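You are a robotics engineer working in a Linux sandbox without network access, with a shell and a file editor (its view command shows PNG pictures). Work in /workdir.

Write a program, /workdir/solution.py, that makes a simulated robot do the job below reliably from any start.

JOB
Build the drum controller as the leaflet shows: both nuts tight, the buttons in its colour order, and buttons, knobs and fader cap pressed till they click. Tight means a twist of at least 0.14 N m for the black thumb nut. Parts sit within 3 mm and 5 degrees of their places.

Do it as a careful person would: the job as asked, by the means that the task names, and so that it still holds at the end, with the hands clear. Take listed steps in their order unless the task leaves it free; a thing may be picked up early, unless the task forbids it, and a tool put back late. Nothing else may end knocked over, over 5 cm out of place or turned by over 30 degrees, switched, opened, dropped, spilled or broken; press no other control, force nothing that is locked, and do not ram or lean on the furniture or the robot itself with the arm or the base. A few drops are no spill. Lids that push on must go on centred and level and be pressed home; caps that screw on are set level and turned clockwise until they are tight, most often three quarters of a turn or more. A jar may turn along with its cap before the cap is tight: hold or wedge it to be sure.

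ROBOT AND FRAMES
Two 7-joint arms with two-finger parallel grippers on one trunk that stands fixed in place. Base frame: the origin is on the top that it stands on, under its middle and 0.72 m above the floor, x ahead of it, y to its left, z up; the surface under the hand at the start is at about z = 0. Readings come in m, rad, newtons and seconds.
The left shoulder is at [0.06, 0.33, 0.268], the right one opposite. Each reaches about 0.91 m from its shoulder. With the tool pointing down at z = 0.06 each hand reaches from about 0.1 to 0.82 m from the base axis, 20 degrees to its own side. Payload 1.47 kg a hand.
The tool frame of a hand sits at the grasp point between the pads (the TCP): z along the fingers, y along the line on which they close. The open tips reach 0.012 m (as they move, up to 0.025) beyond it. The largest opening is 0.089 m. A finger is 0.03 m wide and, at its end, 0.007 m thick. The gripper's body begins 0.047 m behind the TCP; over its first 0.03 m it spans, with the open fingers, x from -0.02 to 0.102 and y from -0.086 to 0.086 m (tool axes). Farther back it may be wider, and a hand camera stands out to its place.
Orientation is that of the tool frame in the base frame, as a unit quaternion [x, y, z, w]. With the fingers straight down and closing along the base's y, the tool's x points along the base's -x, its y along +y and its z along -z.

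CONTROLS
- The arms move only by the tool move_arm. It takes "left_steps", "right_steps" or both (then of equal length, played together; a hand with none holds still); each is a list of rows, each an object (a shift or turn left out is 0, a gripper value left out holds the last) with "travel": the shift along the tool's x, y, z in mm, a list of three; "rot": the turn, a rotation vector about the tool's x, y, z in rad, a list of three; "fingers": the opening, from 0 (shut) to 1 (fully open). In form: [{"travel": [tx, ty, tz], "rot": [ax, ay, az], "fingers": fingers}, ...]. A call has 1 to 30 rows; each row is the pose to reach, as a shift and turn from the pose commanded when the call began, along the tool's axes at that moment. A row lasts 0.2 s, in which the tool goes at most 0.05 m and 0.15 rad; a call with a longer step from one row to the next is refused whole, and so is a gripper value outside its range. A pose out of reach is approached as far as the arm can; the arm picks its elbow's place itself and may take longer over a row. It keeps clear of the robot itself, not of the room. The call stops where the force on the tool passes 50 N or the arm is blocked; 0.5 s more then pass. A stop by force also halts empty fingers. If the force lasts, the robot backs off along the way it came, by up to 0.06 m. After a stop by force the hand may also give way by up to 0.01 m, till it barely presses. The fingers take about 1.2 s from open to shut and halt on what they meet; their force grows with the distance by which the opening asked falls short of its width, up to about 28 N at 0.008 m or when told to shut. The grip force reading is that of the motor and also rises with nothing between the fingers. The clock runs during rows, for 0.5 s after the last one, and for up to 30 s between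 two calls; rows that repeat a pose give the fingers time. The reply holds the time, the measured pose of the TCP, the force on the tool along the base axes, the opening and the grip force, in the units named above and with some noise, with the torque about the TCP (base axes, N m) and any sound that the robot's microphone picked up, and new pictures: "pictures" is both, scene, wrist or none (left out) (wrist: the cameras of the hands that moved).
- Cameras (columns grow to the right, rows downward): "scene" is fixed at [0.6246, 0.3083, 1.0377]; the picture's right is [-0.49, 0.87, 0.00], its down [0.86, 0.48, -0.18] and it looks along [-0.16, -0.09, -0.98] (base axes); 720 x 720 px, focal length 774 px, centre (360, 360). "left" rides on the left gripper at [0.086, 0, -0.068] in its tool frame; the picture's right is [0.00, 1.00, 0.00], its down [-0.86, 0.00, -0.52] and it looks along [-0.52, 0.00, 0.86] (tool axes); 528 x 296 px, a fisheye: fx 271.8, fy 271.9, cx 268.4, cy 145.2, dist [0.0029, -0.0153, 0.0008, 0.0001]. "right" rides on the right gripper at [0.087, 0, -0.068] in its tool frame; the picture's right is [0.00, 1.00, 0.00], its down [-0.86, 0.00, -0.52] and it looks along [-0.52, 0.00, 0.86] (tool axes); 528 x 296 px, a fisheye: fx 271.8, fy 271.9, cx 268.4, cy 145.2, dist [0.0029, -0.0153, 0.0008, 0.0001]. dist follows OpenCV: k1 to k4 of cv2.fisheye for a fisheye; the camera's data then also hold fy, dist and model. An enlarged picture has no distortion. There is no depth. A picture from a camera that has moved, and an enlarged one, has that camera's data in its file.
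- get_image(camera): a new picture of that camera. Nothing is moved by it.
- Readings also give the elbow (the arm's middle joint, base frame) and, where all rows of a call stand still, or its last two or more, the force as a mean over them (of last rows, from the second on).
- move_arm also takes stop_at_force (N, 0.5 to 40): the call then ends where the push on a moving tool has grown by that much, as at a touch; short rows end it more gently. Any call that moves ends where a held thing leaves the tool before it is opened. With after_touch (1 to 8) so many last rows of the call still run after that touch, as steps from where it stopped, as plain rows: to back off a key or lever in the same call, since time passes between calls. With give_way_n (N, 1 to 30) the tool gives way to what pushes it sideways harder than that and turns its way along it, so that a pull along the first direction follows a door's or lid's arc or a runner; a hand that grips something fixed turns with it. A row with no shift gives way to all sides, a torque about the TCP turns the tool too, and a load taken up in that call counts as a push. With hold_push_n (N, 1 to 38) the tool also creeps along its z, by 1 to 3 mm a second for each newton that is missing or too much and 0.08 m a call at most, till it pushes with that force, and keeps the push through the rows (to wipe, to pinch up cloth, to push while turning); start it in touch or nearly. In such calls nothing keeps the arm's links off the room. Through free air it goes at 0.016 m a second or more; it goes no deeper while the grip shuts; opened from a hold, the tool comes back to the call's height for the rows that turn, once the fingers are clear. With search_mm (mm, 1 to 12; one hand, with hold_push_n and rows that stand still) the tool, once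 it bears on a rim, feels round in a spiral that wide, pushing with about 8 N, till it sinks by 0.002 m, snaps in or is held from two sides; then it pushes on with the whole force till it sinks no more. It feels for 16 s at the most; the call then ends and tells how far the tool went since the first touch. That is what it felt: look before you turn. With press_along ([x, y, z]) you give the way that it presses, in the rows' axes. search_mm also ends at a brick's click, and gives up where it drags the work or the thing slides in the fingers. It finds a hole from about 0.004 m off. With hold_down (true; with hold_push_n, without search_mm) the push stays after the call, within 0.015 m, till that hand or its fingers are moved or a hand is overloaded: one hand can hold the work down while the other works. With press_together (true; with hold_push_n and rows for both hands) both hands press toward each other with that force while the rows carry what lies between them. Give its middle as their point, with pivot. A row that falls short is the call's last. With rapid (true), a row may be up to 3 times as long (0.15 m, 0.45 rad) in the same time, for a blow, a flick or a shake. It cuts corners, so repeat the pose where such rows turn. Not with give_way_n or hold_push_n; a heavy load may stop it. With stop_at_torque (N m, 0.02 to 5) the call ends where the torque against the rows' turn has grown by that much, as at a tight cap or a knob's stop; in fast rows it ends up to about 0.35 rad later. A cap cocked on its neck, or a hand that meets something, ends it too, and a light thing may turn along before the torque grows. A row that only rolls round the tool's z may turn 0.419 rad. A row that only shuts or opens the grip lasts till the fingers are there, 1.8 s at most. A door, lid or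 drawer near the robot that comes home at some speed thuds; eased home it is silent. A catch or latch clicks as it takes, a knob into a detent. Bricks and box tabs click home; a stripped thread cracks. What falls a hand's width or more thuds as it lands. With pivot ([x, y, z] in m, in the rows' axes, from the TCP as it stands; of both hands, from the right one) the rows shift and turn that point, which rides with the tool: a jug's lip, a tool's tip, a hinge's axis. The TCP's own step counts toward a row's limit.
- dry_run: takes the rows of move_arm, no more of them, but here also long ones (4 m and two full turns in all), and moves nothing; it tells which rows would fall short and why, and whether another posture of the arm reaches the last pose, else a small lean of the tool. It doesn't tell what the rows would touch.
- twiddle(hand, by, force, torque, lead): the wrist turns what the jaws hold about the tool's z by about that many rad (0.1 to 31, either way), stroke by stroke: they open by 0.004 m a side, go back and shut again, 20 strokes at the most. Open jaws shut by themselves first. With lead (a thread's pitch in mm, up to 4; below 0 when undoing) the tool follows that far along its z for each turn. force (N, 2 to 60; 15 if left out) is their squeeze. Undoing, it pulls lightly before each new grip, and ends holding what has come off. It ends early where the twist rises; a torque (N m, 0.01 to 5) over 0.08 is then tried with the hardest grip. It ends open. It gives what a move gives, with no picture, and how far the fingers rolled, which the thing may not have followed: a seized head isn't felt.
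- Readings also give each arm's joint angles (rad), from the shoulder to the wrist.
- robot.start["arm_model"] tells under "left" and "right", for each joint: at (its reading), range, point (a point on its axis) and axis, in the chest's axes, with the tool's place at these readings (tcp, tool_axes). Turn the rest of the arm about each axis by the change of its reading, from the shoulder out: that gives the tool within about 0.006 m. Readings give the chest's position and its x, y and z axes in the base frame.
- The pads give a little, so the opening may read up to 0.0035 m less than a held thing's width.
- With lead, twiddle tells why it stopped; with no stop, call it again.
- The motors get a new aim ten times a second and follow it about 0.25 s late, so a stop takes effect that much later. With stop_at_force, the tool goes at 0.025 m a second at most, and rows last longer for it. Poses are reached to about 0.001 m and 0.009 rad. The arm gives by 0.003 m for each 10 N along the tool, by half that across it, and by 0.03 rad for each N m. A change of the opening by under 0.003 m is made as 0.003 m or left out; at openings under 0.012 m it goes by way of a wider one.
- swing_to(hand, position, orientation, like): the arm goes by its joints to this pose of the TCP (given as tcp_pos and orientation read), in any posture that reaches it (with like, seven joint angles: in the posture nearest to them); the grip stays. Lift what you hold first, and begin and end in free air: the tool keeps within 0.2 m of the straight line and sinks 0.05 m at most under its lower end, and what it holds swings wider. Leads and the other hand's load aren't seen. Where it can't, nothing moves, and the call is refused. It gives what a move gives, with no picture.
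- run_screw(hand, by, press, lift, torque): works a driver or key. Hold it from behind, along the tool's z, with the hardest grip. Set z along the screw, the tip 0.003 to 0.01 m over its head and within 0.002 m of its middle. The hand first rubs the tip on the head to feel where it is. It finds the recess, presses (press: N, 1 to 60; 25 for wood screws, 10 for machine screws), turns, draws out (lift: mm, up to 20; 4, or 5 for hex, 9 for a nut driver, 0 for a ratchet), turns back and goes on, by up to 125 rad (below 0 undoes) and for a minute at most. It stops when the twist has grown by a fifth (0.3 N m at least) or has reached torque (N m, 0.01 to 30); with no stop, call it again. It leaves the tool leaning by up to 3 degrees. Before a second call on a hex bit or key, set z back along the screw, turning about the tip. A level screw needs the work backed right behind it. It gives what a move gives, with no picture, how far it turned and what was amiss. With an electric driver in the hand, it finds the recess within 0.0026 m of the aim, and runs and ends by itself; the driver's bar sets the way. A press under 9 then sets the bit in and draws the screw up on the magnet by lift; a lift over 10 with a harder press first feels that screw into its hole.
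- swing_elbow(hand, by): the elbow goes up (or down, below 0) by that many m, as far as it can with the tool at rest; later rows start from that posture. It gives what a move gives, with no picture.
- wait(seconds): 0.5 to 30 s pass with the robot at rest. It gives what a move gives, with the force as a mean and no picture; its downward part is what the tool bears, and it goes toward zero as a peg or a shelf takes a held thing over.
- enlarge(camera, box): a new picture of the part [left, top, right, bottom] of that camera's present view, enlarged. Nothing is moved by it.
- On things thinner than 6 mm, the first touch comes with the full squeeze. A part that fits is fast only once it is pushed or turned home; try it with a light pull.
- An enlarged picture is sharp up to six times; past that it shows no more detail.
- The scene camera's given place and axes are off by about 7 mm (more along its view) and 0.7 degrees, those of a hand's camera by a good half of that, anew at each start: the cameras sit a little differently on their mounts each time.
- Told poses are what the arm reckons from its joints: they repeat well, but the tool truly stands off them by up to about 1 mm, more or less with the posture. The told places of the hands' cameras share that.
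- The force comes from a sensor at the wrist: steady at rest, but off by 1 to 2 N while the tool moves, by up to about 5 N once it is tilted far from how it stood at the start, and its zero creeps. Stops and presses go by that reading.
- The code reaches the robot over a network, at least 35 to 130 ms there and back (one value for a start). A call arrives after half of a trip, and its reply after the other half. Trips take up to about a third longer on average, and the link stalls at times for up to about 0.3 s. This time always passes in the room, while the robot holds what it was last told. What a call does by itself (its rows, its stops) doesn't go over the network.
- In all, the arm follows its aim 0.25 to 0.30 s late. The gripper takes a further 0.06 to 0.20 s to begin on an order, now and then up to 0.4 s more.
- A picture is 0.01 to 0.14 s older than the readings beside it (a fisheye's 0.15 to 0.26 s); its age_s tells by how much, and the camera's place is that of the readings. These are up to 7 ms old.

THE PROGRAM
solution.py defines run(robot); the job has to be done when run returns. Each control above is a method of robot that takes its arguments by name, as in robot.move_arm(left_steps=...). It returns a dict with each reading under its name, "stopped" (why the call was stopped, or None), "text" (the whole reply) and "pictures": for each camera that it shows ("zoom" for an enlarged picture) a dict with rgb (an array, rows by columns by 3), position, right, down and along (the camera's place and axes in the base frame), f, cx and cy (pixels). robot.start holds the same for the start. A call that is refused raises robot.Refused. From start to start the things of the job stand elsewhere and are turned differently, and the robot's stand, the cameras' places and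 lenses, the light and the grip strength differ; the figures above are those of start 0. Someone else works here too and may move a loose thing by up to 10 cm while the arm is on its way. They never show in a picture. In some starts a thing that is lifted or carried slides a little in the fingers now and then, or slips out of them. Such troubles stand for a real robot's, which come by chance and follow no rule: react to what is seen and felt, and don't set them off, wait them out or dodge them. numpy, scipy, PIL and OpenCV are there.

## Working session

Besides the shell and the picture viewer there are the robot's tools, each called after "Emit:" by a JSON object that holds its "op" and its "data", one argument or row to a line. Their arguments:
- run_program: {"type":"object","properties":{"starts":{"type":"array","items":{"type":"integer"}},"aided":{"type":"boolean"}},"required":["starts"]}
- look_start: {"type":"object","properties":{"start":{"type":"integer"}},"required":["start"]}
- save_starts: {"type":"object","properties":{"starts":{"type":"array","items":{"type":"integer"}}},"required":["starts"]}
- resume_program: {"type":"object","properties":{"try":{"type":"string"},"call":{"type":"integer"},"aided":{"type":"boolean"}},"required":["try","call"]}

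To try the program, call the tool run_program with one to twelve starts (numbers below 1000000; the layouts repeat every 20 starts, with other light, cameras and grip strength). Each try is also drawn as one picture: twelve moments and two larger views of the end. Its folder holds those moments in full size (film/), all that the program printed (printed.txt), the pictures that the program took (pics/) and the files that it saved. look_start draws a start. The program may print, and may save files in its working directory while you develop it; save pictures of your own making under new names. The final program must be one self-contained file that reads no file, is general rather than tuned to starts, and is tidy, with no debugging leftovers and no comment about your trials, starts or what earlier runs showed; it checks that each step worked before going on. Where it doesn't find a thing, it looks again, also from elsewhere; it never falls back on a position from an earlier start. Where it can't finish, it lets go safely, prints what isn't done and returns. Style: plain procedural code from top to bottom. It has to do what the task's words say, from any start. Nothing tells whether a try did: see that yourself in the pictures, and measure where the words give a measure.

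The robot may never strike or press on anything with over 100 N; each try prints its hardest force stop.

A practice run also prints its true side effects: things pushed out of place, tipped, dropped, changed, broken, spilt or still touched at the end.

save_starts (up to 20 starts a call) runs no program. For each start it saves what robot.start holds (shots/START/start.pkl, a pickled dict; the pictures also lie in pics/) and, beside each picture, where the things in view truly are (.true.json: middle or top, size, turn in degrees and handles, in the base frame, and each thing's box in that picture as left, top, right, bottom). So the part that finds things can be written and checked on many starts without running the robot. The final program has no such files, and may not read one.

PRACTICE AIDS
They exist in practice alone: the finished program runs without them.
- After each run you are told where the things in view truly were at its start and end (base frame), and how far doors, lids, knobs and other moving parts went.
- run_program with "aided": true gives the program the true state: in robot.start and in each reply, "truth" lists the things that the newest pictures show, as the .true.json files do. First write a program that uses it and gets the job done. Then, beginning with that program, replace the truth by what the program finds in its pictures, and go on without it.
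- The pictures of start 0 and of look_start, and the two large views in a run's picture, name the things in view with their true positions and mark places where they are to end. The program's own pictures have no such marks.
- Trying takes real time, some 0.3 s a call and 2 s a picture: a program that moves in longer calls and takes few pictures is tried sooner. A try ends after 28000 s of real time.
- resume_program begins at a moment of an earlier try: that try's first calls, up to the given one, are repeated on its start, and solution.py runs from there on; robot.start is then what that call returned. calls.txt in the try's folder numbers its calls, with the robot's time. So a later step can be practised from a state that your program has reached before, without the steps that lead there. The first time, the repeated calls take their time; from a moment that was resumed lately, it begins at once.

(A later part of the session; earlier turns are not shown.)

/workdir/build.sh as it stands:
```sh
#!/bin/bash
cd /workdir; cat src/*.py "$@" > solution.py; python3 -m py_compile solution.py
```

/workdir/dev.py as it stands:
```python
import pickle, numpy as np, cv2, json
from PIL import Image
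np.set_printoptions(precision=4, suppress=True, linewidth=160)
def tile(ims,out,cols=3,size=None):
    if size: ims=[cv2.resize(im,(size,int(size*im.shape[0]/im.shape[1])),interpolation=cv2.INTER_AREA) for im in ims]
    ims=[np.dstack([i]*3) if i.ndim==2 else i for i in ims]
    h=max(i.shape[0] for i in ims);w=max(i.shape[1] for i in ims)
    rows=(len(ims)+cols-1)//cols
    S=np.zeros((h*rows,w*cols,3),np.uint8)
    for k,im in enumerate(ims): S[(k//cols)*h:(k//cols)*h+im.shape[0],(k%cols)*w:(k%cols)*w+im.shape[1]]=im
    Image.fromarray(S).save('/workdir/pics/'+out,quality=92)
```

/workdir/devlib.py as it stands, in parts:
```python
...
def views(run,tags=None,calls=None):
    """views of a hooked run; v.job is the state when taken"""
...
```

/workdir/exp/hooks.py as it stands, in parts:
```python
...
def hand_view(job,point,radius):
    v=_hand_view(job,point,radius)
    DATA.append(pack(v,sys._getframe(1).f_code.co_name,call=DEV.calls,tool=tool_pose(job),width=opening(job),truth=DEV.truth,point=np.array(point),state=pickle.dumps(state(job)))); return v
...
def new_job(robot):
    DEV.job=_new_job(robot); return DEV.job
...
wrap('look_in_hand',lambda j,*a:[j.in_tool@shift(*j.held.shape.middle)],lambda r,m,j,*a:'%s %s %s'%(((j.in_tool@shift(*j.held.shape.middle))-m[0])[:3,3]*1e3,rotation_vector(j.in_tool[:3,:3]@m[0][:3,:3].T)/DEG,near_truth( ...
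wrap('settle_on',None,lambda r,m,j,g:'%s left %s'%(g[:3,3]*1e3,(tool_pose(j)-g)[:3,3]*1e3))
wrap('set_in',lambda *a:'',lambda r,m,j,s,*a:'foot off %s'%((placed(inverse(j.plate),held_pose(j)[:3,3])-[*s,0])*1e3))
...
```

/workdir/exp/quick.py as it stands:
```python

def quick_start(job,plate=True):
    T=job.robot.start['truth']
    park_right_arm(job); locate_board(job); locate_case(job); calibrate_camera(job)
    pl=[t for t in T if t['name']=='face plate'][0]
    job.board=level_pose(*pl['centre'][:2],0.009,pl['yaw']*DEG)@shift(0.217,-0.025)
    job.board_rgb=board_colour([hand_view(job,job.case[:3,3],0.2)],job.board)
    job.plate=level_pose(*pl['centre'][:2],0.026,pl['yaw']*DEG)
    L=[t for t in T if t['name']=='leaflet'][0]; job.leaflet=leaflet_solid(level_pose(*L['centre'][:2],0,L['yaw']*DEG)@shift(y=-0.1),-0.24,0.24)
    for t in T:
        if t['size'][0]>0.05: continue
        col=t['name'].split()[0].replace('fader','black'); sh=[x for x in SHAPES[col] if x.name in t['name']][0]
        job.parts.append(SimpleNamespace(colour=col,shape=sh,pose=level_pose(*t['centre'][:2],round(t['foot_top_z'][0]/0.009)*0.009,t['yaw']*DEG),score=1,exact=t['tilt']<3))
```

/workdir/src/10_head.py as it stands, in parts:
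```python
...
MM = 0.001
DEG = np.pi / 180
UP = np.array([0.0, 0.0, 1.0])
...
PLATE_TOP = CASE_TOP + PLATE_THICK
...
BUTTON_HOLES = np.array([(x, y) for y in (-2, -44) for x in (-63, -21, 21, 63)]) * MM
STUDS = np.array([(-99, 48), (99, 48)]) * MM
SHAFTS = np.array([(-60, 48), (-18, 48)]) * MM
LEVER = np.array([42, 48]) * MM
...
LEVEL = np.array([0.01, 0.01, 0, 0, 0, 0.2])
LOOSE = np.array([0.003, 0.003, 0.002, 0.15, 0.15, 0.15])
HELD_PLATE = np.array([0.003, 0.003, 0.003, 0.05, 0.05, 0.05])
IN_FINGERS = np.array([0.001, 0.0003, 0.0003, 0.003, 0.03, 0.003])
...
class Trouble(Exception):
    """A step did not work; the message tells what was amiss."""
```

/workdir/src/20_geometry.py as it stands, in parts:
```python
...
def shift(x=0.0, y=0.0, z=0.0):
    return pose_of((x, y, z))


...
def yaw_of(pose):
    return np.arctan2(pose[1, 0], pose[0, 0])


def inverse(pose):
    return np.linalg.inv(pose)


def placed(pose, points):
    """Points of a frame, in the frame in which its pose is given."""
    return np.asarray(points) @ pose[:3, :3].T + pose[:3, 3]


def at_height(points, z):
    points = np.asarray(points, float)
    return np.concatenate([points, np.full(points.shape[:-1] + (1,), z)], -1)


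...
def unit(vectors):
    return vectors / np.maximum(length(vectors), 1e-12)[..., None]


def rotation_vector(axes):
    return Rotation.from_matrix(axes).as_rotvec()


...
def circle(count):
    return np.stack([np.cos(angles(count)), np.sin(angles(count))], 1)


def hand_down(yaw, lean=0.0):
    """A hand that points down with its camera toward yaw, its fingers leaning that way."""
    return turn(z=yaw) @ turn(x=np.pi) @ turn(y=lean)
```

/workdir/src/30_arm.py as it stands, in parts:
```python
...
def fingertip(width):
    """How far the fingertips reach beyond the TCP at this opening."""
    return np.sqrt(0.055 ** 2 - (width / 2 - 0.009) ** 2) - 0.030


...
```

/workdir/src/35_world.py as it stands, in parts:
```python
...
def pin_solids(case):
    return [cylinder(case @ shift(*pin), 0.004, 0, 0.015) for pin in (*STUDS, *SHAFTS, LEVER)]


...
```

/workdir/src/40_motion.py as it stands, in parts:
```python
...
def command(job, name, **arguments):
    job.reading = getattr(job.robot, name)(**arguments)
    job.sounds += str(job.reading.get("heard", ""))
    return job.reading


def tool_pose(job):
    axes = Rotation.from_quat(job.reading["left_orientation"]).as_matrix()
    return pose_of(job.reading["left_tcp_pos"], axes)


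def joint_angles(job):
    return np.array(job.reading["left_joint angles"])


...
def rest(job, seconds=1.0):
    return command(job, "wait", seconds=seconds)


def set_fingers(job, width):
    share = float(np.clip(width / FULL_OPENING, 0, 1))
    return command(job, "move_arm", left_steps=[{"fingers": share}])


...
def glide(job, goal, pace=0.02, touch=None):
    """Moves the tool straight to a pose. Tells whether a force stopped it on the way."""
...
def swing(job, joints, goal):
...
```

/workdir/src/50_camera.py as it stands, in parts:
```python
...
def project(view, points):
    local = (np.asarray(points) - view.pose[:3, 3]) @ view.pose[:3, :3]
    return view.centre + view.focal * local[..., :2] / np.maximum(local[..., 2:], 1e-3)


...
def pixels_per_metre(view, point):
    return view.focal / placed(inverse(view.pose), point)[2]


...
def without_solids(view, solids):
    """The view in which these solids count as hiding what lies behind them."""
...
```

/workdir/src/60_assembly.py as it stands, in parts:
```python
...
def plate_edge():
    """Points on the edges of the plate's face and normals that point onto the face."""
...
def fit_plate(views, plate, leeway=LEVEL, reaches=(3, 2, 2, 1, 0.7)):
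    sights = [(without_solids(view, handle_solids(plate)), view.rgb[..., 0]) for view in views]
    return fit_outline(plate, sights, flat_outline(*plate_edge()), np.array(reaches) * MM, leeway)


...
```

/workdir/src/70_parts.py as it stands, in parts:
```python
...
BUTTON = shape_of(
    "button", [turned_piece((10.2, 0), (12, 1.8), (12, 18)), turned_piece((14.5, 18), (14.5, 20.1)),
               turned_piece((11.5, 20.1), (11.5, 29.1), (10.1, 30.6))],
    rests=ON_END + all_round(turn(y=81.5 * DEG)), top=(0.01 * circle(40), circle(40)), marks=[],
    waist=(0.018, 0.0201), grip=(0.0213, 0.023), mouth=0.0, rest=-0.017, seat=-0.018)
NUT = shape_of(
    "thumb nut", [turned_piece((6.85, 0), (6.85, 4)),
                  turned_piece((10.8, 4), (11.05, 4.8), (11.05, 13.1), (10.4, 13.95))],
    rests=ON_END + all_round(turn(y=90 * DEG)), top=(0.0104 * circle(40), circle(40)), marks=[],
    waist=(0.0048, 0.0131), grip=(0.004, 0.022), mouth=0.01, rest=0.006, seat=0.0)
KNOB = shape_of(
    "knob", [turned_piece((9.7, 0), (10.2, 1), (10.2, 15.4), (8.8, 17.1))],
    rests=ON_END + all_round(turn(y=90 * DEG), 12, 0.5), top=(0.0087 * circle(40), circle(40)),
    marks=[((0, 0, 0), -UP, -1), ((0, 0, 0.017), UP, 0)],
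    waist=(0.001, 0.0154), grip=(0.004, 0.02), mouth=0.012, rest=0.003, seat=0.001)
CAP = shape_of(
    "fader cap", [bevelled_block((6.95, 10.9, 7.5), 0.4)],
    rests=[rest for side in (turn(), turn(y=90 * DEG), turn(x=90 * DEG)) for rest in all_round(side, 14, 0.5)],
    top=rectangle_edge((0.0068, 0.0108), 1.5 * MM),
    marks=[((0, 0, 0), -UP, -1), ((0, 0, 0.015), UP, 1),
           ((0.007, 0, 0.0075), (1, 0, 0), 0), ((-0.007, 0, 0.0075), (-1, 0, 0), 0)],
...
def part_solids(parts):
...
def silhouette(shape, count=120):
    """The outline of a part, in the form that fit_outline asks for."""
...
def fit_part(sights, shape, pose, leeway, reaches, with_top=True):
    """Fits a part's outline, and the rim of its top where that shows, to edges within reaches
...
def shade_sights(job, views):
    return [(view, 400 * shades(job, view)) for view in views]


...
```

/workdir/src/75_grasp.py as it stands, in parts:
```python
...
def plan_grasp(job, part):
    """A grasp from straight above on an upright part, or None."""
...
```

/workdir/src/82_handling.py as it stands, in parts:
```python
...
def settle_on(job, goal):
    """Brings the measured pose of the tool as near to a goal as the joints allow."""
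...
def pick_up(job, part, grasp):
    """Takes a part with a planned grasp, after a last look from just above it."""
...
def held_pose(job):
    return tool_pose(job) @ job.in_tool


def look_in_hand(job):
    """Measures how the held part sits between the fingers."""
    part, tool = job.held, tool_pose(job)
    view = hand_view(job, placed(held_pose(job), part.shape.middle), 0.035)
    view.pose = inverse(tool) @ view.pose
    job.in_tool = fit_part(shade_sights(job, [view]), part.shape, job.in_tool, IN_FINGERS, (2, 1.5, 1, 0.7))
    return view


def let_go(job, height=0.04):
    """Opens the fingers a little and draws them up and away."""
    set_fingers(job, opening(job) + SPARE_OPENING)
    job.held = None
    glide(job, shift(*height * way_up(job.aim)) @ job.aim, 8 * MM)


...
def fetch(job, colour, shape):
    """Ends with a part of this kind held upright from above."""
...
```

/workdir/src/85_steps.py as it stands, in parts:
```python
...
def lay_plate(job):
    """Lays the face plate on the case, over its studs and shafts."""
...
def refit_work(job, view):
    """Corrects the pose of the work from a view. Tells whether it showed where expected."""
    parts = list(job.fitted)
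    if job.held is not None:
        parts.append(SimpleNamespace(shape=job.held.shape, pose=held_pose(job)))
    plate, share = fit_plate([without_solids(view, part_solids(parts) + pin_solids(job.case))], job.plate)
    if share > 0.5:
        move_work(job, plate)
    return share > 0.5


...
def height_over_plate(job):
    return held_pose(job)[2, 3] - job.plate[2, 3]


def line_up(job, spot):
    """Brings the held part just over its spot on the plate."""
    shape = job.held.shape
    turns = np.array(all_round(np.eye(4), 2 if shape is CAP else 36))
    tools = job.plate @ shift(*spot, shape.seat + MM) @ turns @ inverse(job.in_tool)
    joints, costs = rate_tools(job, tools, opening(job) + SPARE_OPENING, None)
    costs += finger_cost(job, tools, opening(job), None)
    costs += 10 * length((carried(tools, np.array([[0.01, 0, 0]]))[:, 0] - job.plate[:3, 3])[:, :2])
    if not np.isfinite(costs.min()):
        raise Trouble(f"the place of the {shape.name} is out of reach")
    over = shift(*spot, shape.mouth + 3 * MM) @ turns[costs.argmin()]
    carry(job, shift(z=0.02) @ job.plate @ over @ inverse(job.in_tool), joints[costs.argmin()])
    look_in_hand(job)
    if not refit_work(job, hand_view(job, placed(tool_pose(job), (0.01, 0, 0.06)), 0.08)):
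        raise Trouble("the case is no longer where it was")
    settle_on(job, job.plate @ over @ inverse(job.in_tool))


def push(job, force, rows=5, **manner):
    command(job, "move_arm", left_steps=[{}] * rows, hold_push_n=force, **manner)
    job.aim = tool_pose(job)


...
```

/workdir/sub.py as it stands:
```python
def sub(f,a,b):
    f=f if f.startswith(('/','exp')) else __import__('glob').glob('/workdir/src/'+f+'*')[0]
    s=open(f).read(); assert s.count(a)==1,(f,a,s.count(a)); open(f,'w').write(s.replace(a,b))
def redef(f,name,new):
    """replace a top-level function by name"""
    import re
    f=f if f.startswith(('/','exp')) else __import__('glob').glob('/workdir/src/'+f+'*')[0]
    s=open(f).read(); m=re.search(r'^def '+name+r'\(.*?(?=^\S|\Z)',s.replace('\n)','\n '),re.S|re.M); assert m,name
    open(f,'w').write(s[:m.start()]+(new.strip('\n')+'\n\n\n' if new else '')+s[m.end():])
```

```bash
cd /workdir && cat > /tmp/a.py <<'E'
import sys; sys.path.insert(0,'/workdir')
from devlib import *
np.set_printoptions(precision=2)
for run in('014_start0','014_start20'):
    P0=None; T0=None
    for v in views(run,('run','look_in_hand')):
        job=v.job; tool=v.told@inverse(job.mount); e=inverse(v.tool)@tool
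        if v.tag=='run':
            P0=job.plate if P0 is None else P0
            refit_work(job,v); line='%d creep %s plate %s'%(v.call,e[:3,3]*1e3,(placed(inverse(P0)@job.plate,(*BUTTON_HOLES[1],0))[:2]-BUTTON_HOLES[1])*1e3)
        else:
            T0=job.in_tool if T0 is None else T0
            v.pose=job.mount@job.correction
            p=fit_part(shade_sights(job,[v]),BUTTON,T0,IN_FINGERS,(2,1.5,1,0.7))
            if P0 is not None: print(line,'creep2',e[:3,3]*1e3,'foot',(p-T0)[:3,3]*1e3,'pitch %.1f'%(rotation_vector(p[:3,:3]@T0[:3,:3].T)[1]/DEG))
    print(T0[:3,3]*1e3,yaw_of(inverse(job.plate)@v.tool)/DEG)
E
python3 /tmp/a.py
```

```text
99 creep [ 0.34 -0.2   0.01] plate [-0.94  0.23] creep2 [ 0.34 -0.2   0.01] foot [-0.82  0.01 -0.1 ] pitch 0.1
107 creep [0.6  0.34 0.1 ] plate [0.33 0.09] creep2 [0.6  0.34 0.11] foot [-0.88  0.07 -0.13] pitch 0.0
115 creep [ 0.11 -0.1   0.09] plate [ 0.04 -0.33] creep2 [ 0.11 -0.1   0.09] foot [-0.9   0.05 -0.11] pitch -0.0
123 creep [ 0.13 -0.09  0.2 ] plate [0.26 0.36] creep2 [ 0.13 -0.09  0.2 ] foot [-0.89  0.06 -0.14] pitch -0.0
131 creep [ 0.44 -0.09  0.02] plate [0.64 0.09] creep2 [ 0.44 -0.09 -0.08] foot [-0.77  0.07 -0.14] pitch 0.4
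139 creep [0.32 0.12 0.31] plate [0.66 0.01] creep2 [0.32 0.12 0.31] foot [-0.76  0.04 -0.14] pitch 0.4
147 creep [ 0.36 -0.3   0.02] plate [ 0.36 -0.23] creep2 [ 0.36 -0.3   0.02] foot [-0.83  0.02 -0.13] pitch 0.3
154 creep [ 0.34 -0.1   0.32] plate [ 0.56 -0.09] creep2 [ 0.34 -0.1   0.32] foot [-0.73  0.04 -0.15] pitch 0.5
162 creep [ 0.38 -0.11 -0.11] plate [-0.02  0.04] creep2 [ 0.38 -0.11 -0.11] foot [-0.81  0.02 -0.14] pitch 0.3
169 creep [ 0.47 -0.    0.19] plate [ 0.36 -0.12] creep2 [ 0.37 -0.01  0.19] foot [-0.79  0.03 -0.13] pitch 0.4
177 creep [ 0.18 -0.12  0.1 ] plate [ 0.31 -0.2 ] creep2 [ 0.18 -0.12 -0.  ] foot [-0.83  0.04 -0.13] pitch 0.3
184 creep [0.27 0.39 0.13] plate [0.65 0.12] creep2 [0.27 0.39 0.13] foot [-0.77  0.03 -0.15] pitch 0.5
192 creep [ 0.33 -0.17  0.03] plate [-0.1 -0.1] creep2 [ 0.33 -0.17  0.03] foot [-0.83  0.05 -0.16] pitch 0.4
199 creep [ 0.21 -0.07  0.12] plate [ 0.52 -0.3 ] creep2 [ 0.21 -0.07  0.12] foot [-0.88  0.02 -0.16] pitch 0.3
207 creep [ 0.07 -0.07 -0.07] plate [ 0.45 -0.7 ] creep2 [ 0.07 -0.07 -0.07] foot [-0.05  0.05 -0.15] pitch 2.2
214 creep [-0.03 -0.08 -0.17] plate [ 0.62 -0.62] creep2 [-0.03 -0.08 -0.17] foot [-0.08  0.05 -0.13] pitch 2.2
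[ 0.16 -0.09 46.7 ] 99.6069234328612
98 creep [-0.41 -0.15 -0.15] plate [ 0.2  -0.21] creep2 [-0.41 -0.14 -0.15] foot [1.25 0.04 0.14] pitch -0.9
106 creep [-0.01 -0.02 -0.03] plate [ 1.2  -1.21] creep2 [-0.01 -0.01 -0.03] foot [1.24 0.03 0.16] pitch -0.9
114 creep [-0.08 -0.11 -0.32] plate [ 1.18 -1.21] creep2 [-0.09 -0.11 -0.32] foot [1.13 0.04 0.16] pitch -1.1
121 creep [ 0.18  0.33 -0.11] plate [ 1.31 -0.93] creep2 [ 0.18  0.33 -0.11] foot [1.22 0.04 0.17] pitch -1.0
129 creep [ 0.02 -0.2  -0.02] plate [ 1.01 -1.04] creep2 [ 0.02 -0.2  -0.02] foot [1.11 0.05 0.17] pitch -1.0
137 creep [-0.12 -0.06  0.06] plate [ 1.57 -1.27] creep2 [-0.12 -0.06  0.07] foot [1.37 0.04 0.16] pitch -0.6
145 creep [ 0.   -0.07 -0.17] plate [ 1.67 -1.29] creep2 [ 0.   -0.07 -0.17] foot [1.09 0.03 0.16] pitch -1.1
152 creep [ 0.1  -0.16 -0.28] plate [ 1.46 -1.15] creep2 [ 0.1  -0.16 -0.28] foot [1.13 0.   0.19] pitch -1.0
160 creep [-0.01  0.05  0.03] plate [ 1.05 -1.19] creep2 [-0.    0.05  0.03] foot [0.98 0.03 0.14] pitch -1.3
168 creep [ 0.03 -0.1  -0.12] plate [ 1.57 -1.25] creep2 [ 0.03 -0.1  -0.12] foot [1.46 0.02 0.13] pitch -0.4
176 creep [ 0.35 -0.1   0.29] plate [ 1.38 -1.15] creep2 [ 0.35 -0.1   0.3 ] foot [1.3  0.05 0.13] pitch -0.6
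183 creep [-0.15 -0.11 -0.22] plate [ 1.59 -1.58] creep2 [-0.25 -0.12 -0.23] foot [1.43 0.04 0.14] pitch -0.4
191 creep [-0.13  0.14  0.22] plate [ 0.82 -1.36] creep2 [-0.13  0.14  0.22] foot [1.5  0.03 0.12] pitch -0.3
199 creep [-0.46 -0.23 -0.14] plate [ 1.54 -2.14] creep2 [-0.46 -0.22 -0.14] foot [1.88 0.06 0.11] pitch 0.9
207 creep [-0.09 -0.06 -0.41] plate [ 1.59 -1.94] creep2 [-0.09 -0.06 -0.41] foot [1.77 0.05 0.12] pitch 0.7
214 creep [ 0.31  0.17 -0.08] plate [ 1.82 -1.75] creep2 [ 0.31  0.16 -0.08] foot [1.7  0.08 0.11] pitch 0.7
[-0.08  0.09 46.3 ] 99.80255112323091
```

```bash
cd /workdir && cat >> devlib.py <<'E'
def drawn(v,pts,centre,half,size=500,gain=1.0):
    """crop of view around 3D centre (half in m) with 3D points marked"""
    h=half*pixels_per_metre(v,centre); c=project(v,centre); k=size/2/h
    im=cv2.warpAffine(np.clip(v.rgb*gain,0,255).astype(np.uint8),np.array([[k,0,size/2-k*c[0]],[0,k,size/2-k*c[1]]]),(size,size),flags=cv2.INTER_CUBIC)
    for P,col in zip(pts,[(0,255,0),(255,0,255),(255,255,0)]):
        for u in project(v,P): cv2.circle(im,tuple(int(x) for x in np.clip((u-c)*k+size/2,-1e4,1e4).round()),1,col,-1)
    return im
def part_pts(v,shape,pose): return np.vstack([silhouette(shape)(v,pose)[0],placed(pose,at_height(shape.top[0],shape.height))])
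E
cat > /tmp/a.py <<'E'
import sys; sys.path.insert(0,'/workdir')
from devlib import *
np.set_printoptions(precision=2)
out=[]
for run in('014_start0','014_start20'):
    for v in list(views(run,('line_up','look_in_hand')))[:2]:
        job=v.job; tool=v.told@inverse(job.mount); e=inverse(v.tool)@tool
        if v.tag=='line_up':
            refit_work(job,v); out.append(drawn(v,[placed(job.plate,at_height(plate_edge()[0],0))],placed(job.plate,(0,0,0)),0.04))
        else:
            T0=job.in_tool
            v.pose=job.mount@job.correction
            p=fit_part(shade_sights(job,[v]),BUTTON,T0,IN_FINGERS,(2,1.5,1,0.7))
            q=fit_part(shade_sights(job,[v]),BUTTON,T0,LOOSE,(2,1.5,1,0.7,0.5,0.5))
            print('creep',e[:3,3]*1e3,'foot',(p-T0)[:3,3]*1e3,(q-T0)[:3,3]*1e3,rotation_vector(q[:3,:3]@T0[:3,:3].T)/DEG,job.correction[:3,3]*1e3)
            out.append(drawn(v,[part_pts(v,BUTTON,p)],placed(p,BUTTON.middle),0.025))
tile(out,'a.jpg',2)
E
python3 /tmp/a.py
```

```text
creep [ 0.43 -0.21  0.6 ] foot [-0.79  0.02 -0.11] [-0.68 -0.02 -0.23] [ 0.11  0.1  -0.79] [-1.24  3.58  0.47]
creep [-0.11 -0.2  -0.39] foot [1.22 0.03 0.1 ] [ 2.08 -0.29 -1.45] [ 0.55 -1.77  1.26] [ 2.28 -1.86 -0.04]
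```

View /workdir/pics/a.jpg

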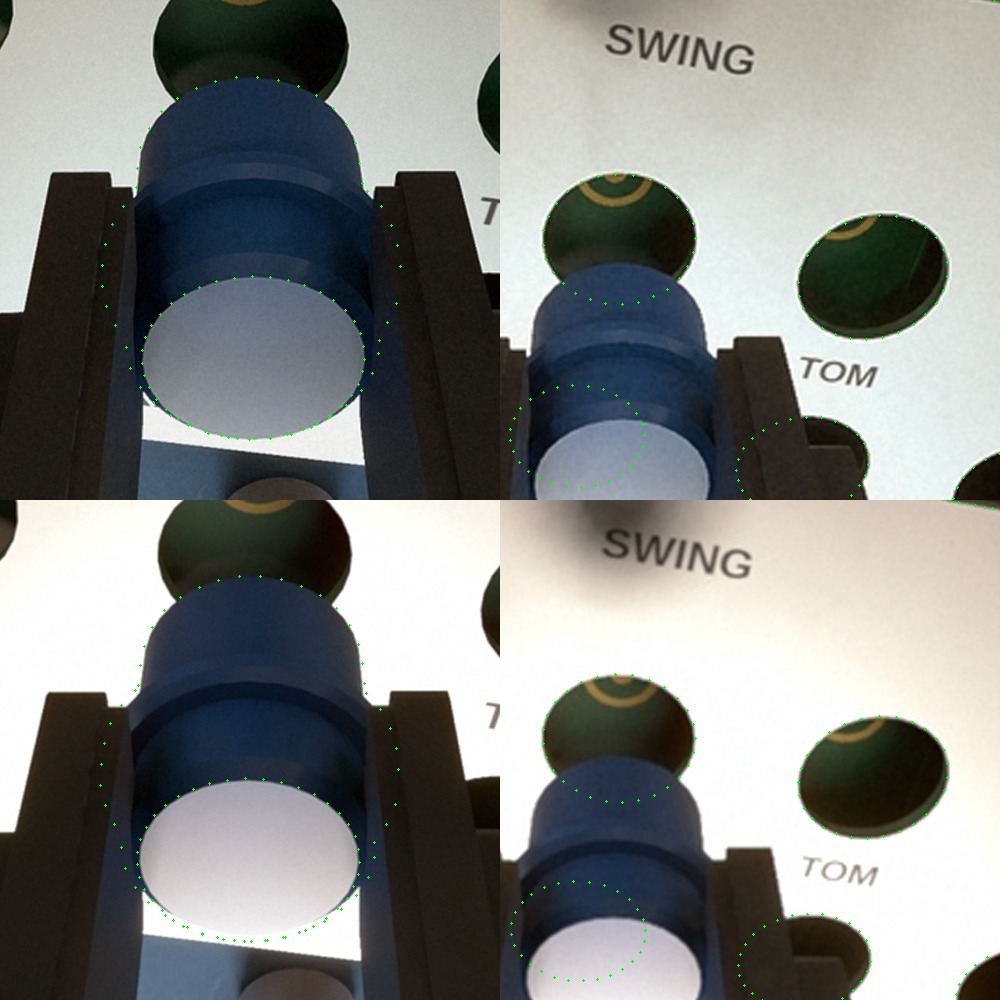

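```bash
cd /workdir && python3 - <<'E'
from sub import *
redef('82','look_in_hand','''
def look_in_hand(job):
    """Measures how the held part sits between the fingers."""
    part = job.held
    view = hand_view(job, placed(held_pose(job), part.shape.middle), 0.035)
    view.pose = job.mount @ job.correction
    job.in_tool = fit_part(shade_sights(job, [view]), part.shape, job.in_tool, IN_FINGERS, (2, 1.5, 1, 0.7))
    return view
''')
redef('82','settle_on','')
sub('85','''    plate, share = fit_plate([without_solids(view, part_solids(parts) + pin_solids(job.case))], job.plate)
''','''    view = without_solids(view, part_solids(parts) + pin_solids(job.case))
    plate, share = fit_plate([view], shift(z=PLATE_TOP - job.plate[2, 3]) @ job.plate, NEAR_LEVEL)
''')
sub('85','''    settle_on(job, job.plate @ over @ inverse(job.in_tool))
''','''    if glide(job, job.plate @ over @ inverse(job.in_tool), 4 * MM, touch=4):
        raise Trouble(f"the {shape.name} met something over its place")
    rest(job, 0.5)
''')
sub('10','LOOSE = np','NEAR_LEVEL = np.array([0.01, 0.01, 0.0005, 0, 0, 0.2])\nLOOSE = np')
E
cat > exp/mech2.py <<'E'

def run(robot):
    job=new_job(robot); quick_start(job); lay_plate(job)
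    for colour,shape,spot,modes in(('blue',BUTTON,BUTTON_HOLES[1],'EF'),('orange',KNOB,SHAFTS[0],'E'),('black',CAP,LEVER,'G'),('black',NUT,STUDS[1],'E')):
      job.sounds=''
      fetch(job,colour,shape); line_up(job,spot); goal=job.aim; part=job.held
      out=unit((goal[:3,3]-job.arm.point[0])*[1,1,0]); tan=np.cross(UP,out); B=np.array([out,tan,UP])
      for mode in modes:
        for d in (out,-out,tan,-tan):
            if 'snap' in job.sounds: break
            g=shift(*d*1.2*MM)@goal
            glide(job,g,0.004); glide(job,shift(z=shape.seat-shape.mouth-0.003)@g,1.5*MM,touch=3)
            p0=tool_pose(job); t0=job.reading['time_s']; h0=height_over_plate(job)
            if h0>shape.rest+2*MM:
                rows=[{'rot':[0,0,a*(0.15 if mode=='G' else 1)]} for a in (0,0,.08,.16,.24,.16,.08,0,-.08,-.16,-.24,-.16,-.08,0,0)]
                if mode in 'EG': command(job,'move_arm',left_steps=rows,hold_push_n=6,give_way_n=1)
                if mode=='F': command(job,'move_arm',left_steps=rows,hold_push_n=7)
                job.aim=tool_pose(job)
            p1=tool_pose(job)
            print(shape.name[:3],mode,'touch',(B@(p0-goal)[:3,3]*1e3)[:2].round(1),'h %.1f -> %.1f'%(h0*1e3,height_over_plate(job)*1e3),(B@(p1-goal)[:3,3]*1e3)[:2].round(1),'rot',(B@rotation_vector(p1[:3,:3]@goal[:3,:3].T)/DEG).round(1),'F',(B@job.reading['left_wrist_force']).round(),job.sounds)
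            if 'snap' in job.sounds: break
            glide(job,shift(z=goal[2,3]+0.004-job.aim[2,3])@job.aim,0.003)
            swing(job,joint_angles(job),shift(z=0.015)@goal); rest(job)
            look_in_hand(job); refit_work(job, hand_view(job, placed(tool_pose(job), (0.01, 0, 0.06)), 0.08))
            goal=shift(*placed(job.plate,(*spot,shape.mouth+0.003))-placed(goal,job.in_tool[:3,3]))@goal
      if 'snap' not in job.sounds:
        glide(job,goal,0.004); glide(job,shift(z=shape.seat-shape.mouth-0.003)@goal,1.5*MM,touch=3)
        if height_over_plate(job)>shape.rest+2*MM: push(job,10,search_mm=3)
      part.pose=held_pose(job); let_go(job,0.025); job.fitted.append(part)
      if shape is not NUT and 'snap' not in job.sounds:
        set_fingers(job,0); glide(job,shift(*placed(part.pose,(0,0,shape.height+0.003)))@hand_down(yaw_of(job.aim))@shift(z=-fingertip(0)),touch=4); p0=tool_pose(job)
        for f in(15,25,32,38):
            if 'snap' in job.sounds: break
            if shape is BUTTON: push(job,f,8,give_way_n=3)
            else: push(job,f,8,press_along=(p0[:3,:3].T@unit(-UP-0.5*out)).tolist())
            p1=tool_pose(job); print(' press',f,(B@(p1-p0)[:3,3]*1e3).round(1),'rot',(B@rotation_vector(p1[:3,:3]@p0[:3,:3].T)/DEG).round(1),'F',(B@job.reading['left_wrist_force']).round(),job.sounds)
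        glide(job,shift(z=0.03)@p0)
E
./build.sh exp/quick.py exp/mech2.py exp/hooks.py
```

```text
(no output)
```

Emit:
{"op": "run_program", "data": {
  "starts": [20,3],
  "aided": true
}}

```text
start 20: the program ran to its end; ended at 453 s after 321 calls; force stops 0; side effects: none; picture: runs/015_start20/film.png
truly, at the start (base frame, m): controller case middle [0.51, 0.133, 0.035], turned 175.0 degrees; face plate middle [0.771, 0.11, 0.038], turned 175.0 degrees; black thumb nut middle [0.325, 0.337, 0.011], turned 176.0 degrees; black thumb nut middle [0.352, 0.123, 0.016], turned 65.0 degrees; red drum button middle [0.467, 0.297, 0.024], turned -108.0 degrees; red drum button middle [0.797, 0.262, 0.024], turned -152.0 degrees; yellow drum button middle [0.308, 0.209, 0.024], turned 6.0 degrees; white drum button middle [0.642, 0.274, 0.024], turned 155.0 degrees; blue drum button middle [0.588, 0.287, 0.024], turned 10.0 degrees; green drum button middle [0.384, 0.289, 0.024], turned 21.0 degrees; green drum button middle [0.694, 0.278, 0.024], turned -141.0 degrees; white drum button middle [0.512, 0.267, 0.024], turned 175.0 degrees; orange encoder knob middle [0.208, 0.117, 0.018], turned 126.0 degrees; orange encoder knob middle [0.236, 0.231, 0.018], turned 108.0 degrees; fader cap middle [0.355, 0.04, 0.017], turned -129.0 degrees; leaflet middle [0.387, -0.169, 0.133], turned 169.0 degrees
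truly, at the end (base frame, m): controller case middle [0.504, 0.133, 0.035], turned 175.0 degrees; face plate middle [0.503, 0.133, 0.06], turned 175.0 degrees; black thumb nut middle [0.325, 0.337, 0.011], turned 176.0 degrees; black thumb nut middle [0.401, 0.094, 0.061], turned 80.0 degrees; red drum button middle [0.467, 0.297, 0.024], turned -108.0 degrees; red drum button middle [0.798, 0.262, 0.024], turned -152.0 degrees; yellow drum button middle [0.308, 0.209, 0.024], turned 6.0 degrees; white drum button middle [0.642, 0.274, 0.024], turned 155.0 degrees; blue drum button middle [0.524, 0.134, 0.045], turned -75.0 degrees; green drum button middle [0.384, 0.289, 0.024], turned 21.0 degrees; green drum button middle [0.695, 0.278, 0.024], turned -141.0 degrees; white drum button middle [0.512, 0.267, 0.024], turned 175.0 degrees; orange encoder knob middle [0.559, 0.079, 0.059], turned -135.0 degrees; orange encoder knob middle [0.236, 0.231, 0.018], turned 108.0 degrees; fader cap middle [0.457, 0.089, 0.058], turned -5.0 degrees; blue work board middle [0.557, 0.154, 0.012], turned 175.0 degrees
but E touch [1.  0.2] h -0.8 -> -17.9 [ 1.1 -0.4] rot [ 0.1 -0.2  0. ] F [-1.  0.  7.] 
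but E touch [-0.2  0. ] h -1.5 -> -18.1 [ 0.3 -0.6] rot [-0.  -0.4  0.4] F [1. 0. 5.] 
but E touch [0.4 0.7] h -1.0 -> -18.0 [ 0.6 -0. ] rot [-0.2 -0.3 -0.1] F [0. 0. 5.] 
but E touch [-0.1 -0.8] h -1.8 -> -18.0 [ 0.8 -1.2] rot [ 0.2 -0.6  0.3] F [ 1. -1.  6.] 
but F touch [ 1.2 -0. ] h -1.1 -> -18.5 [ 2.2 -0.2] rot [-0.1 -0.1  0.3] F [-2.  1.  5.] 
but F touch [-0.6 -0.2] h -2.1 -> -18.2 [ 0.1 -0.4] rot [ 0.  -0.3  0.3] F [-1.  0.  7.] 
but F touch [0.4 0.7] h -1.2 -> -18.3 [0.5 0.6] rot [-0.1 -0.1  0.2] F [-1. -2.  6.] 
but F touch [ 0.3 -0.8] h -2.1 -> -18.5 [ 1.2 -1.6] rot [ 0.  -0.3  0.1] F [-1.  0.  7.] 
 press 15 [ 1.1  0.  -2.3] rot [ 0.2 -0.2  0. ] F [-3.  0. 15.] 
 press 25 [ 0.8 -0.  -2.4] rot [ 0.2 -0.8  0. ] F [-1.  0. 24.] 
 press 32 [ 0.8 -0.1 -2.4] rot [ 0.3 -0.8  0. ] F [-4. -0. 34.] 
 press 38 [ 0.7 -0.  -2.4] rot [ 0.5 -1.4  0. ] F [-1. -0. 36.] 
kno E touch [ 1.1 -0.3] h 3.2 -> 3.2 [ 1.1 -0.3] rot [ 0.   0.1 -0.2] F [-0.  0.  0.] 
kno E touch [-1.  -0.2] h 11.8 -> 2.6 [ 1.2 -0.3] rot [ 0.2 -0.3  0.2] F [0. 0. 4.] 
kno E touch [0.7 1.4] h 11.6 -> 2.6 [ 1.  -0.1] rot [ 0.2 -0.   0.2] F [ 0. -1.  5.] 
kno E touch [ 0.4 -0.8] h 3.0 -> 3.0 [ 0.4 -0.8] rot [0.2 0.2 0.2] F [0. 0. 0.] 
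 press 15 [-2.1  0.1 -2.7] rot [ 0.1 -1.3  0. ] F [ 2.  0. 15.] 
 press 25 [-2.5  0.1 -3.7] rot [ 0.1 -2.1 -0.1] F [ 3.  1. 26.] snap
fad G touch [1.1 0.2] h 9.2 -> 2.5 [0.9 0.2] rot [ 0.3 -0.2 -0.1] F [-1.  0.  7.] 
fad G touch [-0.9 -0.2] h 9.9 -> 2.4 [1.1 0.4] rot [-0.4 -0.6 -0.2] F [-1. -0.  7.] 
fad G touch [0.2 1.2] h 9.9 -> 2.4 [0.5 0.1] rot [-0.1 -0.2  0. ] F [1. 0. 4.] 
fad G touch [ 0.4 -0.6] h 9.2 -> 2.5 [ 1.  -0.2] rot [ 0.3 -0.   0.1] F [-0.  0.  6.] 
 press 15 [-1.1  0.4 -2.7] rot [-0.2 -0.9 -0.1] F [ 0.  1. 16.] snap
thu E touch [1.4 0.1] h 9.2 -> 5.2 [0.1 0.2] rot [-0.2  0.3  0.1] F [-1.  1.  5.] 
thu E touch [-0.2 -3.6] h 11.9 -> 5.5 [-2.2 -3.3] rot [-0.6 -0.6 -0.2] F [0. 1. 5.] 
thu E touch [-0.6  0.9] h 5.9 -> 5.9 [-0.6  0.9] rot [ 0.1 -0.  -0.2] F [-3.  1.  0.] 
thu E touch [ 0.1 -0.9] h 8.1 -> 5.4 [ 0.3 -0.9] rot [ 0.   0.1 -0.1] F [1. 0. 5.]

start 3: the program ran to its end; ended at 438 s after 331 calls; force stops 0; side effects: none; picture: runs/015_start3/film.png
truly, at the start (base frame, m): controller case middle [0.513, 0.127, 0.035], turned 174.0 degrees; face plate middle [0.773, 0.098, 0.038], turned 174.0 degrees; black thumb nut middle [0.335, 0.265, 0.016], turned -47.0 degrees; black thumb nut middle [0.193, 0.22, 0.007], turned 104.0 degrees; red drum button middle [0.479, 0.254, 0.024], turned 0.0 degrees; red drum button middle [0.864, 0.199, 0.024], turned -162.0 degrees; yellow drum button middle [0.217, 0.129, 0.024], turned 165.0 degrees; white drum button middle [0.752, 0.244, 0.024], turned 68.0 degrees; blue drum button middle [0.577, 0.254, 0.024], turned 174.0 degrees; green drum button middle [0.273, 0.183, 0.024], turned -173.0 degrees; green drum button middle [0.68, 0.256, 0.024], turned -10.0 degrees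; white drum button middle [0.23, 0.276, 0.024], turned 55.0 degrees; orange encoder knob middle [0.374, 0.182, 0.018], turned -156.0 degrees; orange encoder knob middle [0.27, 0.321, 0.018], turned 110.0 degrees; fader cap middle [0.442, 0.03, 0.017], turned 47.0 degrees; leaflet middle [0.481, -0.151, 0.133], turned -179.0 degrees
truly, at the end (base frame, m): controller case middle [0.51, 0.125, 0.035], turned 174.0 degrees; face plate middle [0.509, 0.125, 0.06], turned 174.0 degrees; black thumb nut middle [0.406, 0.089, 0.061], turned -51.0 degrees; black thumb nut middle [0.193, 0.22, 0.007], turned 104.0 degrees; red drum button middle [0.479, 0.254, 0.024], turned 0.0 degrees; red drum button middle [0.864, 0.199, 0.024], turned -162.0 degrees; yellow drum button middle [0.218, 0.129, 0.024], turned 165.0 degrees; white drum button middle [0.752, 0.244, 0.024], turned 68.0 degrees; blue drum button middle [0.53, 0.125, 0.045], turned 94.0 degrees; green drum button middle [0.273, 0.183, 0.024], turned -173.0 degrees; green drum button middle [0.68, 0.256, 0.024], turned -10.0 degrees; white drum button middle [0.231, 0.275, 0.024], turned 55.0 degrees; orange encoder knob middle [0.564, 0.071, 0.059], turned -97.0 degrees; orange encoder knob middle [0.27, 0.32, 0.018], turned 110.0 degrees; fader cap middle [0.463, 0.082, 0.058], turned 174.0 degrees; blue work board middle [0.561, 0.147, 0.012], turned 174.0 degrees
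but E touch [ 1.1 -0.3] h -0.8 -> -17.9 [ 0.6 -0.3] rot [ 0.1 -0.3  0.2] F [-0. -1.  7.] 
but E touch [-0.8  0.4] h -17.3 -> -17.3 [-0.8  0.4] rot [ 0.1 -0.   0. ] F [1. 0. 0.] 
but E touch [0.6 1.2] h -1.0 -> -17.9 [ 0.8 -0.3] rot [-0.1 -0.2  0.3] F [ 0. -1.  5.] 
but E touch [ 0.3 -1. ] h -0.9 -> -17.7 [ 0.8 -1.2] rot [-0.1 -0.1  0.3] F [-2. -0.  7.] 
but F touch [1.2 0.1] h -0.8 -> -17.8 [ 2.1 -0.2] rot [-0.2 -0.2  0.2] F [-6.  0.  9.] 
but F touch [-1.3 -0.1] h -17.6 -> -17.6 [-1.3 -0.1] rot [-0.3 -0.1 -0. ] F [0. 0. 0.] 
but F touch [0.3 1.4] h -1.1 -> -18.0 [1.5 0.6] rot [-0.1 -0.2  0. ] F [-1. -1.  7.] 
but F touch [-0.2 -1. ] h -1.1 -> -17.9 [ 1.6 -1.6] rot [ 0.2 -0.3  0.2] F [-0.  0.  7.] 
 press 15 [ 1.5 -0.2 -2.5] rot [ 0.1 -0.8 -0. ] F [-2. -0. 15.] 
 press 25 [ 1.5 -0.1 -2.6] rot [ 0. -1. -0.] F [-3.  0. 24.] 
 press 32 [ 1.3 -0.2 -2.6] rot [ 0.  -1.3 -0. ] F [-4. -0. 33.] 
 press 38 [ 1.3 -0.2 -2.6] rot [ 0.1 -1.5 -0. ] F [-2. -1. 37.] 
kno E touch [1.1 0.4] h 11.3 -> 2.8 [0.8 0.3] rot [-0.1 -0.3  0.4] F [-2. -0.  6.] 
kno E touch [-0.2 -0. ] h 9.7 -> 2.5 [ 0.1 -0. ] rot [ 0.  -0.1  0.1] F [0. 0. 5.] 
kno E touch [0.5 0.4] h 11.2 -> 3.1 [0.5 0.4] rot [-0.1  0.1  0.3] F [-2.  0.  7.] 
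kno E touch [ 0.5 -0.7] h 11.2 -> 2.4 [0.1 0.1] rot [-0.  -0.5  0.4] F [-0.  1.  5.] 
 press 15 [-1.7 -0.1 -3.7] rot [-0.1 -1.1 -0. ] F [ 1.  0. 15.] snap
fad G touch [1.4 0.3] h 9.3 -> 2.7 [1.2 0.3] rot [-0.3 -0.  -0. ] F [-1.  1.  8.] 
fad G touch [-0.9  0.3] h 10.3 -> 2.9 [ 0.9 -0. ] rot [-0.  -0.4  0.2] F [0. 0. 6.] 
fad G touch [0.1 0.8] h 2.7 -> 2.7 [0.1 0.8] rot [-0.  -0.2  0.2] F [ 0. -1.  0.] 
fad G touch [ 0.2 -0.5] h 9.8 -> 2.4 [0.6 0.4] rot [0.1 0.2 0.1] F [-0.  0.  6.] 
 press 15 [-1.8  0.2 -3.5] rot [ 0.  -1.   0.1] F [ 1.  0. 17.] snap
thu E touch [1.4 0.5] h 9.9 -> 5.6 [0.7 0.6] rot [0.1 0.1 0. ] F [ 1. -0.  5.] 
thu E touch [-1.3 -4.2] h 6.1 -> 6.1 [-1.3 -4.2] rot [-0.5 -0.4 -0.3] F [-3. -2. -5.] 
thu E touch [-1.  -1.6] h 6.7 -> 6.7 [-1.  -1.6] rot [-0.   0.  -0.3] F [-0.  0. -6.] 
thu E touch [-0.8 -3.8] h 7.2 -> 7.2 [-0.8 -3.8] rot [-0.1  0.1  0. ] F [-1. -2. -6.]
```

```bash
cd /workdir && for r in 20 3; do awk '$1>75 && $1<165' runs/015_start$r/log.txt | grep '\*' | cut -c1-120 | sed 's/move_arm//; s/stopped in row.*//' | sed -n '1,4p;15,30p'; echo; done
```

```text
  89  117.6  *  {'stop_at_force': 3} tcp [531.9 133.6  93.5] F [-0.3, 0.1, 0.2] w 0.0224   
  90  119.2  *  {'hold_push_n': 6} tcp [531.8 133.   76.4] F [-1.1, 0.6, 7.0] w 0.0224   
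  97  129.5  *  {'stop_at_force': 3} tcp [529.9 134.2  92.7] F [0.5, -0.2, 0.7] w 0.0224   
  98  131.2  *  {'hold_push_n': 6} tcp [530.1 133.4  76.1] F [0.7, -0.1, 5.0] w 0.0224   
 145  200.7  *  {'stop_at_force': 3} tcp [530.2 134.3  92.4] F [0.1, 0.9, 0.0] w 0.0224   
 146  202.6  *  {'hold_push_n': 7} tcp [530.7 133.2  76. ] F [-0.7, 0.4, 7.2] w 0.0224   
 153  212.7  *  {'stop_at_force': 3} tcp [530.6 134.3  92.5] F [-0.3, 0.2, 0.1] w 0.0224   
 154  214.5  *  {'hold_push_n': 10, 'search_mm': 3} tcp [531.3 134.   75.9] F [-0.3, 0.1, 0.9] w 0.0224   stoppe
 159  223.2  *  {'hold_push_n': 15} tcp [532.9 132.7  85. ] F [-3.0, 1.4, 14.7] w 0.0   
 160  225.4  *  {'hold_push_n': 25} tcp [532.6 132.8  84.9] F [-1.1, 0.9, 23.9] w 0.0   
 161  227.6  *  {'hold_push_n': 32} tcp [532.6 132.7  84.9] F [-3.5, 1.1, 33.9] w 0.0   
 162  229.8  *  {'hold_push_n': 38} tcp [532.5 132.8  84.9] F [-0.7, -0.1, 36.5] w 0.0   

  81  100.9  *  {'stop_at_force': 3} tcp [535.6 125.9  93.4] F [-0.2, 0.0, 0.3] w 0.0228   
  82  102.5  *  {'hold_push_n': 6} tcp [535.1 126.1  76.3] F [-0.7, -0.5, 6.7] w 0.0228   
  96  121.7  *  {'stop_at_force': 3} tcp [534.4 128.1  93. ] F [-0.3, -0.2, 0.5] w 0.0228   
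  97  123.3  *  {'hold_push_n': 6} tcp [534.  126.7  76.1] F [-0.1, -0.9, 4.8] w 0.0228   
 149  197.2  *  {'hold_push_n': 15} tcp [536.1 124.3  84.8] F [-1.7, 0.2, 15.4] w 0.0   
 150  199.4  *  {'hold_push_n': 25} tcp [536.1 124.4  84.7] F [-2.9, 1.4, 24.5] w 0.0   
 151  201.5  *  {'hold_push_n': 32} tcp [535.9 124.4  84.7] F [-3.4, 1.1, 32.8] w 0.0   
 152  203.7  *  {'hold_push_n': 38} tcp [535.9 124.4  84.7] F [-2.0, 0.3, 37.4] w 0.0   
```

```bash
cd /workdir && cat > exp/mech2.py <<'E'

def run(robot):
    job=new_job(robot); quick_start(job); lay_plate(job)
    def st(tag): print('  ',tag,'z %.1f'%(tool_pose(job)[2,3]*1e3),'F %.0f'%job.reading['left_wrist_force'][2],job.sounds,[l for l in job.reading['text'].split('\n') if not l.startswith(('left_','right_','chest','time','stopped'))] or '',end=';')
    L=sorted([p for p in job.parts if p.shape is BUTTON and p.exact and plan_grasp(job,p)],key=lambda p:p.colour)
    for part,hole,mode in zip(L,(0,1,2,3,4,5),('twist','twistlift','short','shortgive','push','short')):
        job.sounds=''; shape=BUTTON; print(part.colour,mode,end=':')
        pick_up(job,part,plan_grasp(job,part)); line_up(job,BUTTON_HOLES[hole]); goal=job.aim
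        rows=[{'rot':[0,0,a]} for a in (0,0,.08,.16,.24,.16,.08,0,-.08,-.16,-.24,-.16,-.08,0,0)]
        glide(job,shift(z=-0.008)@goal,1.5*MM,touch=3); st('touch')
        if mode.startswith('twist'):
            command(job,'move_arm',left_steps=rows,hold_push_n=6,give_way_n=1); job.aim=tool_pose(job); st('twist')
        else:
            for k in range(4):
                if height_over_plate(job)>-0.004:
                    command(job,'move_arm',left_steps=[{'rot':[0,0,a*(-1)**k]} for a in(0,.08,.16,.24)],hold_push_n=6,give_way_n=1); job.aim=tool_pose(job); st('short')
            if mode=='push': push(job,6,10); st('push6')
            else: glide(job,shift(z=-0.019-height_over_plate(job))@job.aim,1.5*MM,touch=4); st('down')
        if mode=='twistlift':
            glide(job,shift(z=0.004)@job.aim,MM); rest(job); st('lift'); glide(job,shift(z=-0.006)@job.aim,MM,touch=4); st('down')
        part.pose=held_pose(job); g=job.aim; let_go(job,0.025); job.fitted.append(part)
        set_fingers(job,0); glide(job,shift(*placed(part.pose,(0,0,shape.height+0.003)))@hand_down(yaw_of(job.aim))@shift(z=-fingertip(0)),touch=4); p0=tool_pose(job)
        for f in(5,15,25,32,38):
            if 'snap' in job.sounds: break
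            if mode=='shortgive': push(job,f,8,give_way_n=3)
            else: push(job,f,6)
            st('p%d'%f)
        glide(job,shift(z=0.005)@p0); set_fingers(job,0.033); glide(job,g,0.004,touch=4); set_fingers(job,0); glide(job,shift(z=0.002)@job.aim,MM); rest(job); print(' pull',job.reading['left_mean force'][2])
        glide(job,shift(z=-0.002)@job.aim,MM,touch=3); let_go(job)
E
./build.sh exp/quick.py exp/mech2.py exp/hooks.py
```

```text
(no output)
```

Emit:
{"op": "run_program", "data": {
  "starts": [20],
  "aided": true
}}

```text
start 20: the program ran to its end; ended at 181 s after 123 calls; force stops 0; side effects: none; picture: runs/016_start20/film.png
truly, at the start (base frame, m): controller case middle [0.51, 0.133, 0.035], turned 175.0 degrees; face plate middle [0.771, 0.11, 0.038], turned 175.0 degrees; black thumb nut middle [0.325, 0.337, 0.011], turned 176.0 degrees; black thumb nut middle [0.352, 0.123, 0.016], turned 65.0 degrees; red drum button middle [0.467, 0.297, 0.024], turned -108.0 degrees; red drum button middle [0.797, 0.262, 0.024], turned -152.0 degrees; yellow drum button middle [0.308, 0.209, 0.024], turned 6.0 degrees; white drum button middle [0.642, 0.274, 0.024], turned 155.0 degrees; blue drum button middle [0.588, 0.287, 0.024], turned 10.0 degrees; green drum button middle [0.384, 0.289, 0.024], turned 21.0 degrees; green drum button middle [0.694, 0.278, 0.024], turned -141.0 degrees; white drum button middle [0.512, 0.267, 0.024], turned 175.0 degrees; orange encoder knob middle [0.208, 0.117, 0.018], turned 126.0 degrees; orange encoder knob middle [0.236, 0.231, 0.018], turned 108.0 degrees; fader cap middle [0.355, 0.04, 0.017], turned -129.0 degrees; leaflet middle [0.387, -0.169, 0.133], turned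 169.0 degrees
truly, at the end (base frame, m): controller case middle [0.511, 0.133, 0.035], turned 175.0 degrees; face plate middle [0.511, 0.134, 0.06], turned 175.0 degrees; black thumb nut middle [0.325, 0.337, 0.011], turned 176.0 degrees; black thumb nut middle [0.352, 0.123, 0.016], turned 65.0 degrees; red drum button middle [0.467, 0.297, 0.024], turned -108.0 degrees; red drum button middle [0.798, 0.262, 0.024], turned -152.0 degrees; yellow drum button middle [0.308, 0.209, 0.024], turned 6.0 degrees; white drum button middle [0.642, 0.274, 0.024], turned 155.0 degrees; blue drum button middle [0.574, 0.13, 0.045], turned -85.0 degrees; green drum button middle [0.532, 0.134, 0.045], turned -54.0 degrees; green drum button middle [0.766, 0.212, 0.024], turned -139.0 degrees; white drum button middle [0.512, 0.267, 0.024], turned 175.0 degrees; orange encoder knob middle [0.208, 0.117, 0.018], turned 126.0 degrees; orange encoder knob middle [0.236, 0.231, 0.018], turned 108.0 degrees; fader cap middle [0.356, 0.04, 0.017], turned -129.0 degrees; blue work board middle [0.557, 0.154, 0.012], turned 175.0 degrees
blue twist:   touch z 89.6 F -0  ["left joints allow a turn about the tool's z of: [2.443, -4.887]"];   twist z 77.4 F 6  ["left joints allow a turn about the tool's z of: [2.443, -4.887]"];   p5 z 86.0 F 6  ["left joints allow a turn about the tool's z of: [2.443, -4.887]"];   p15 z 85.9 F 14  ["left joints allow a turn about the tool's z of: [2.443, -4.887]"];   p25 z 85.0 F 24 snap ["left joints allow a turn about the tool's z of: [2.443, -4.887]", 'heard: snap']; pull -3.77
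green twistlift:   touch z 92.1 F 0  ["left joints allow a turn about the tool's z of: [2.094, -4.887]"];   twist z 77.4 F 5  ["left joints allow a turn about the tool's z of: [2.618, -4.887]"];   lift z 78.0 F 0  ;   down z 77.6 F -0  ["left joints allow a turn about the tool's z of: [2.094, -4.887]"];   p5 z 86.3 F 6  ["left joints allow a turn about the tool's z of: [2.094, -4.712]"];   p15 z 85.8 F 14  ["left joints allow a turn about the tool's z of: [2.094, -4.887]"];   p25 z 85.7 F 24  ["left joints allow a turn about the tool's z of: [2.618, -4.887]"];   p32 z 84.8 F 32 snap ["left joints allow a turn about the tool's z of: [2.618, -4.887]", 'heard: snap']; pull -2.4
green short:Traceback (most recent call last):
  File "solution.py", line 1876, in run
    try: _run(Spy(robot))
         ~~~~^^^^^^^^^^^^
  File "solution.py", line 1782, in run
    pick_up(job,part,plan_grasp(job,part)); line_up(job,BUTTON_HOLES[hole]); goal=job.aim
    ~~~~~~~^^^^^^^^^^^^^^^^^^^^^^^^^^^^^^^
  File "solution.py", line 1843, in g
    try: r=f(*a,**k)
           ~^^^^^^^^
  File "solution.py", line 1471, in pick_up
    raise Trouble(f"the {part.shape.name} is no longer where it was")
<run_path>.Trouble: the button is no longer where it was
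```

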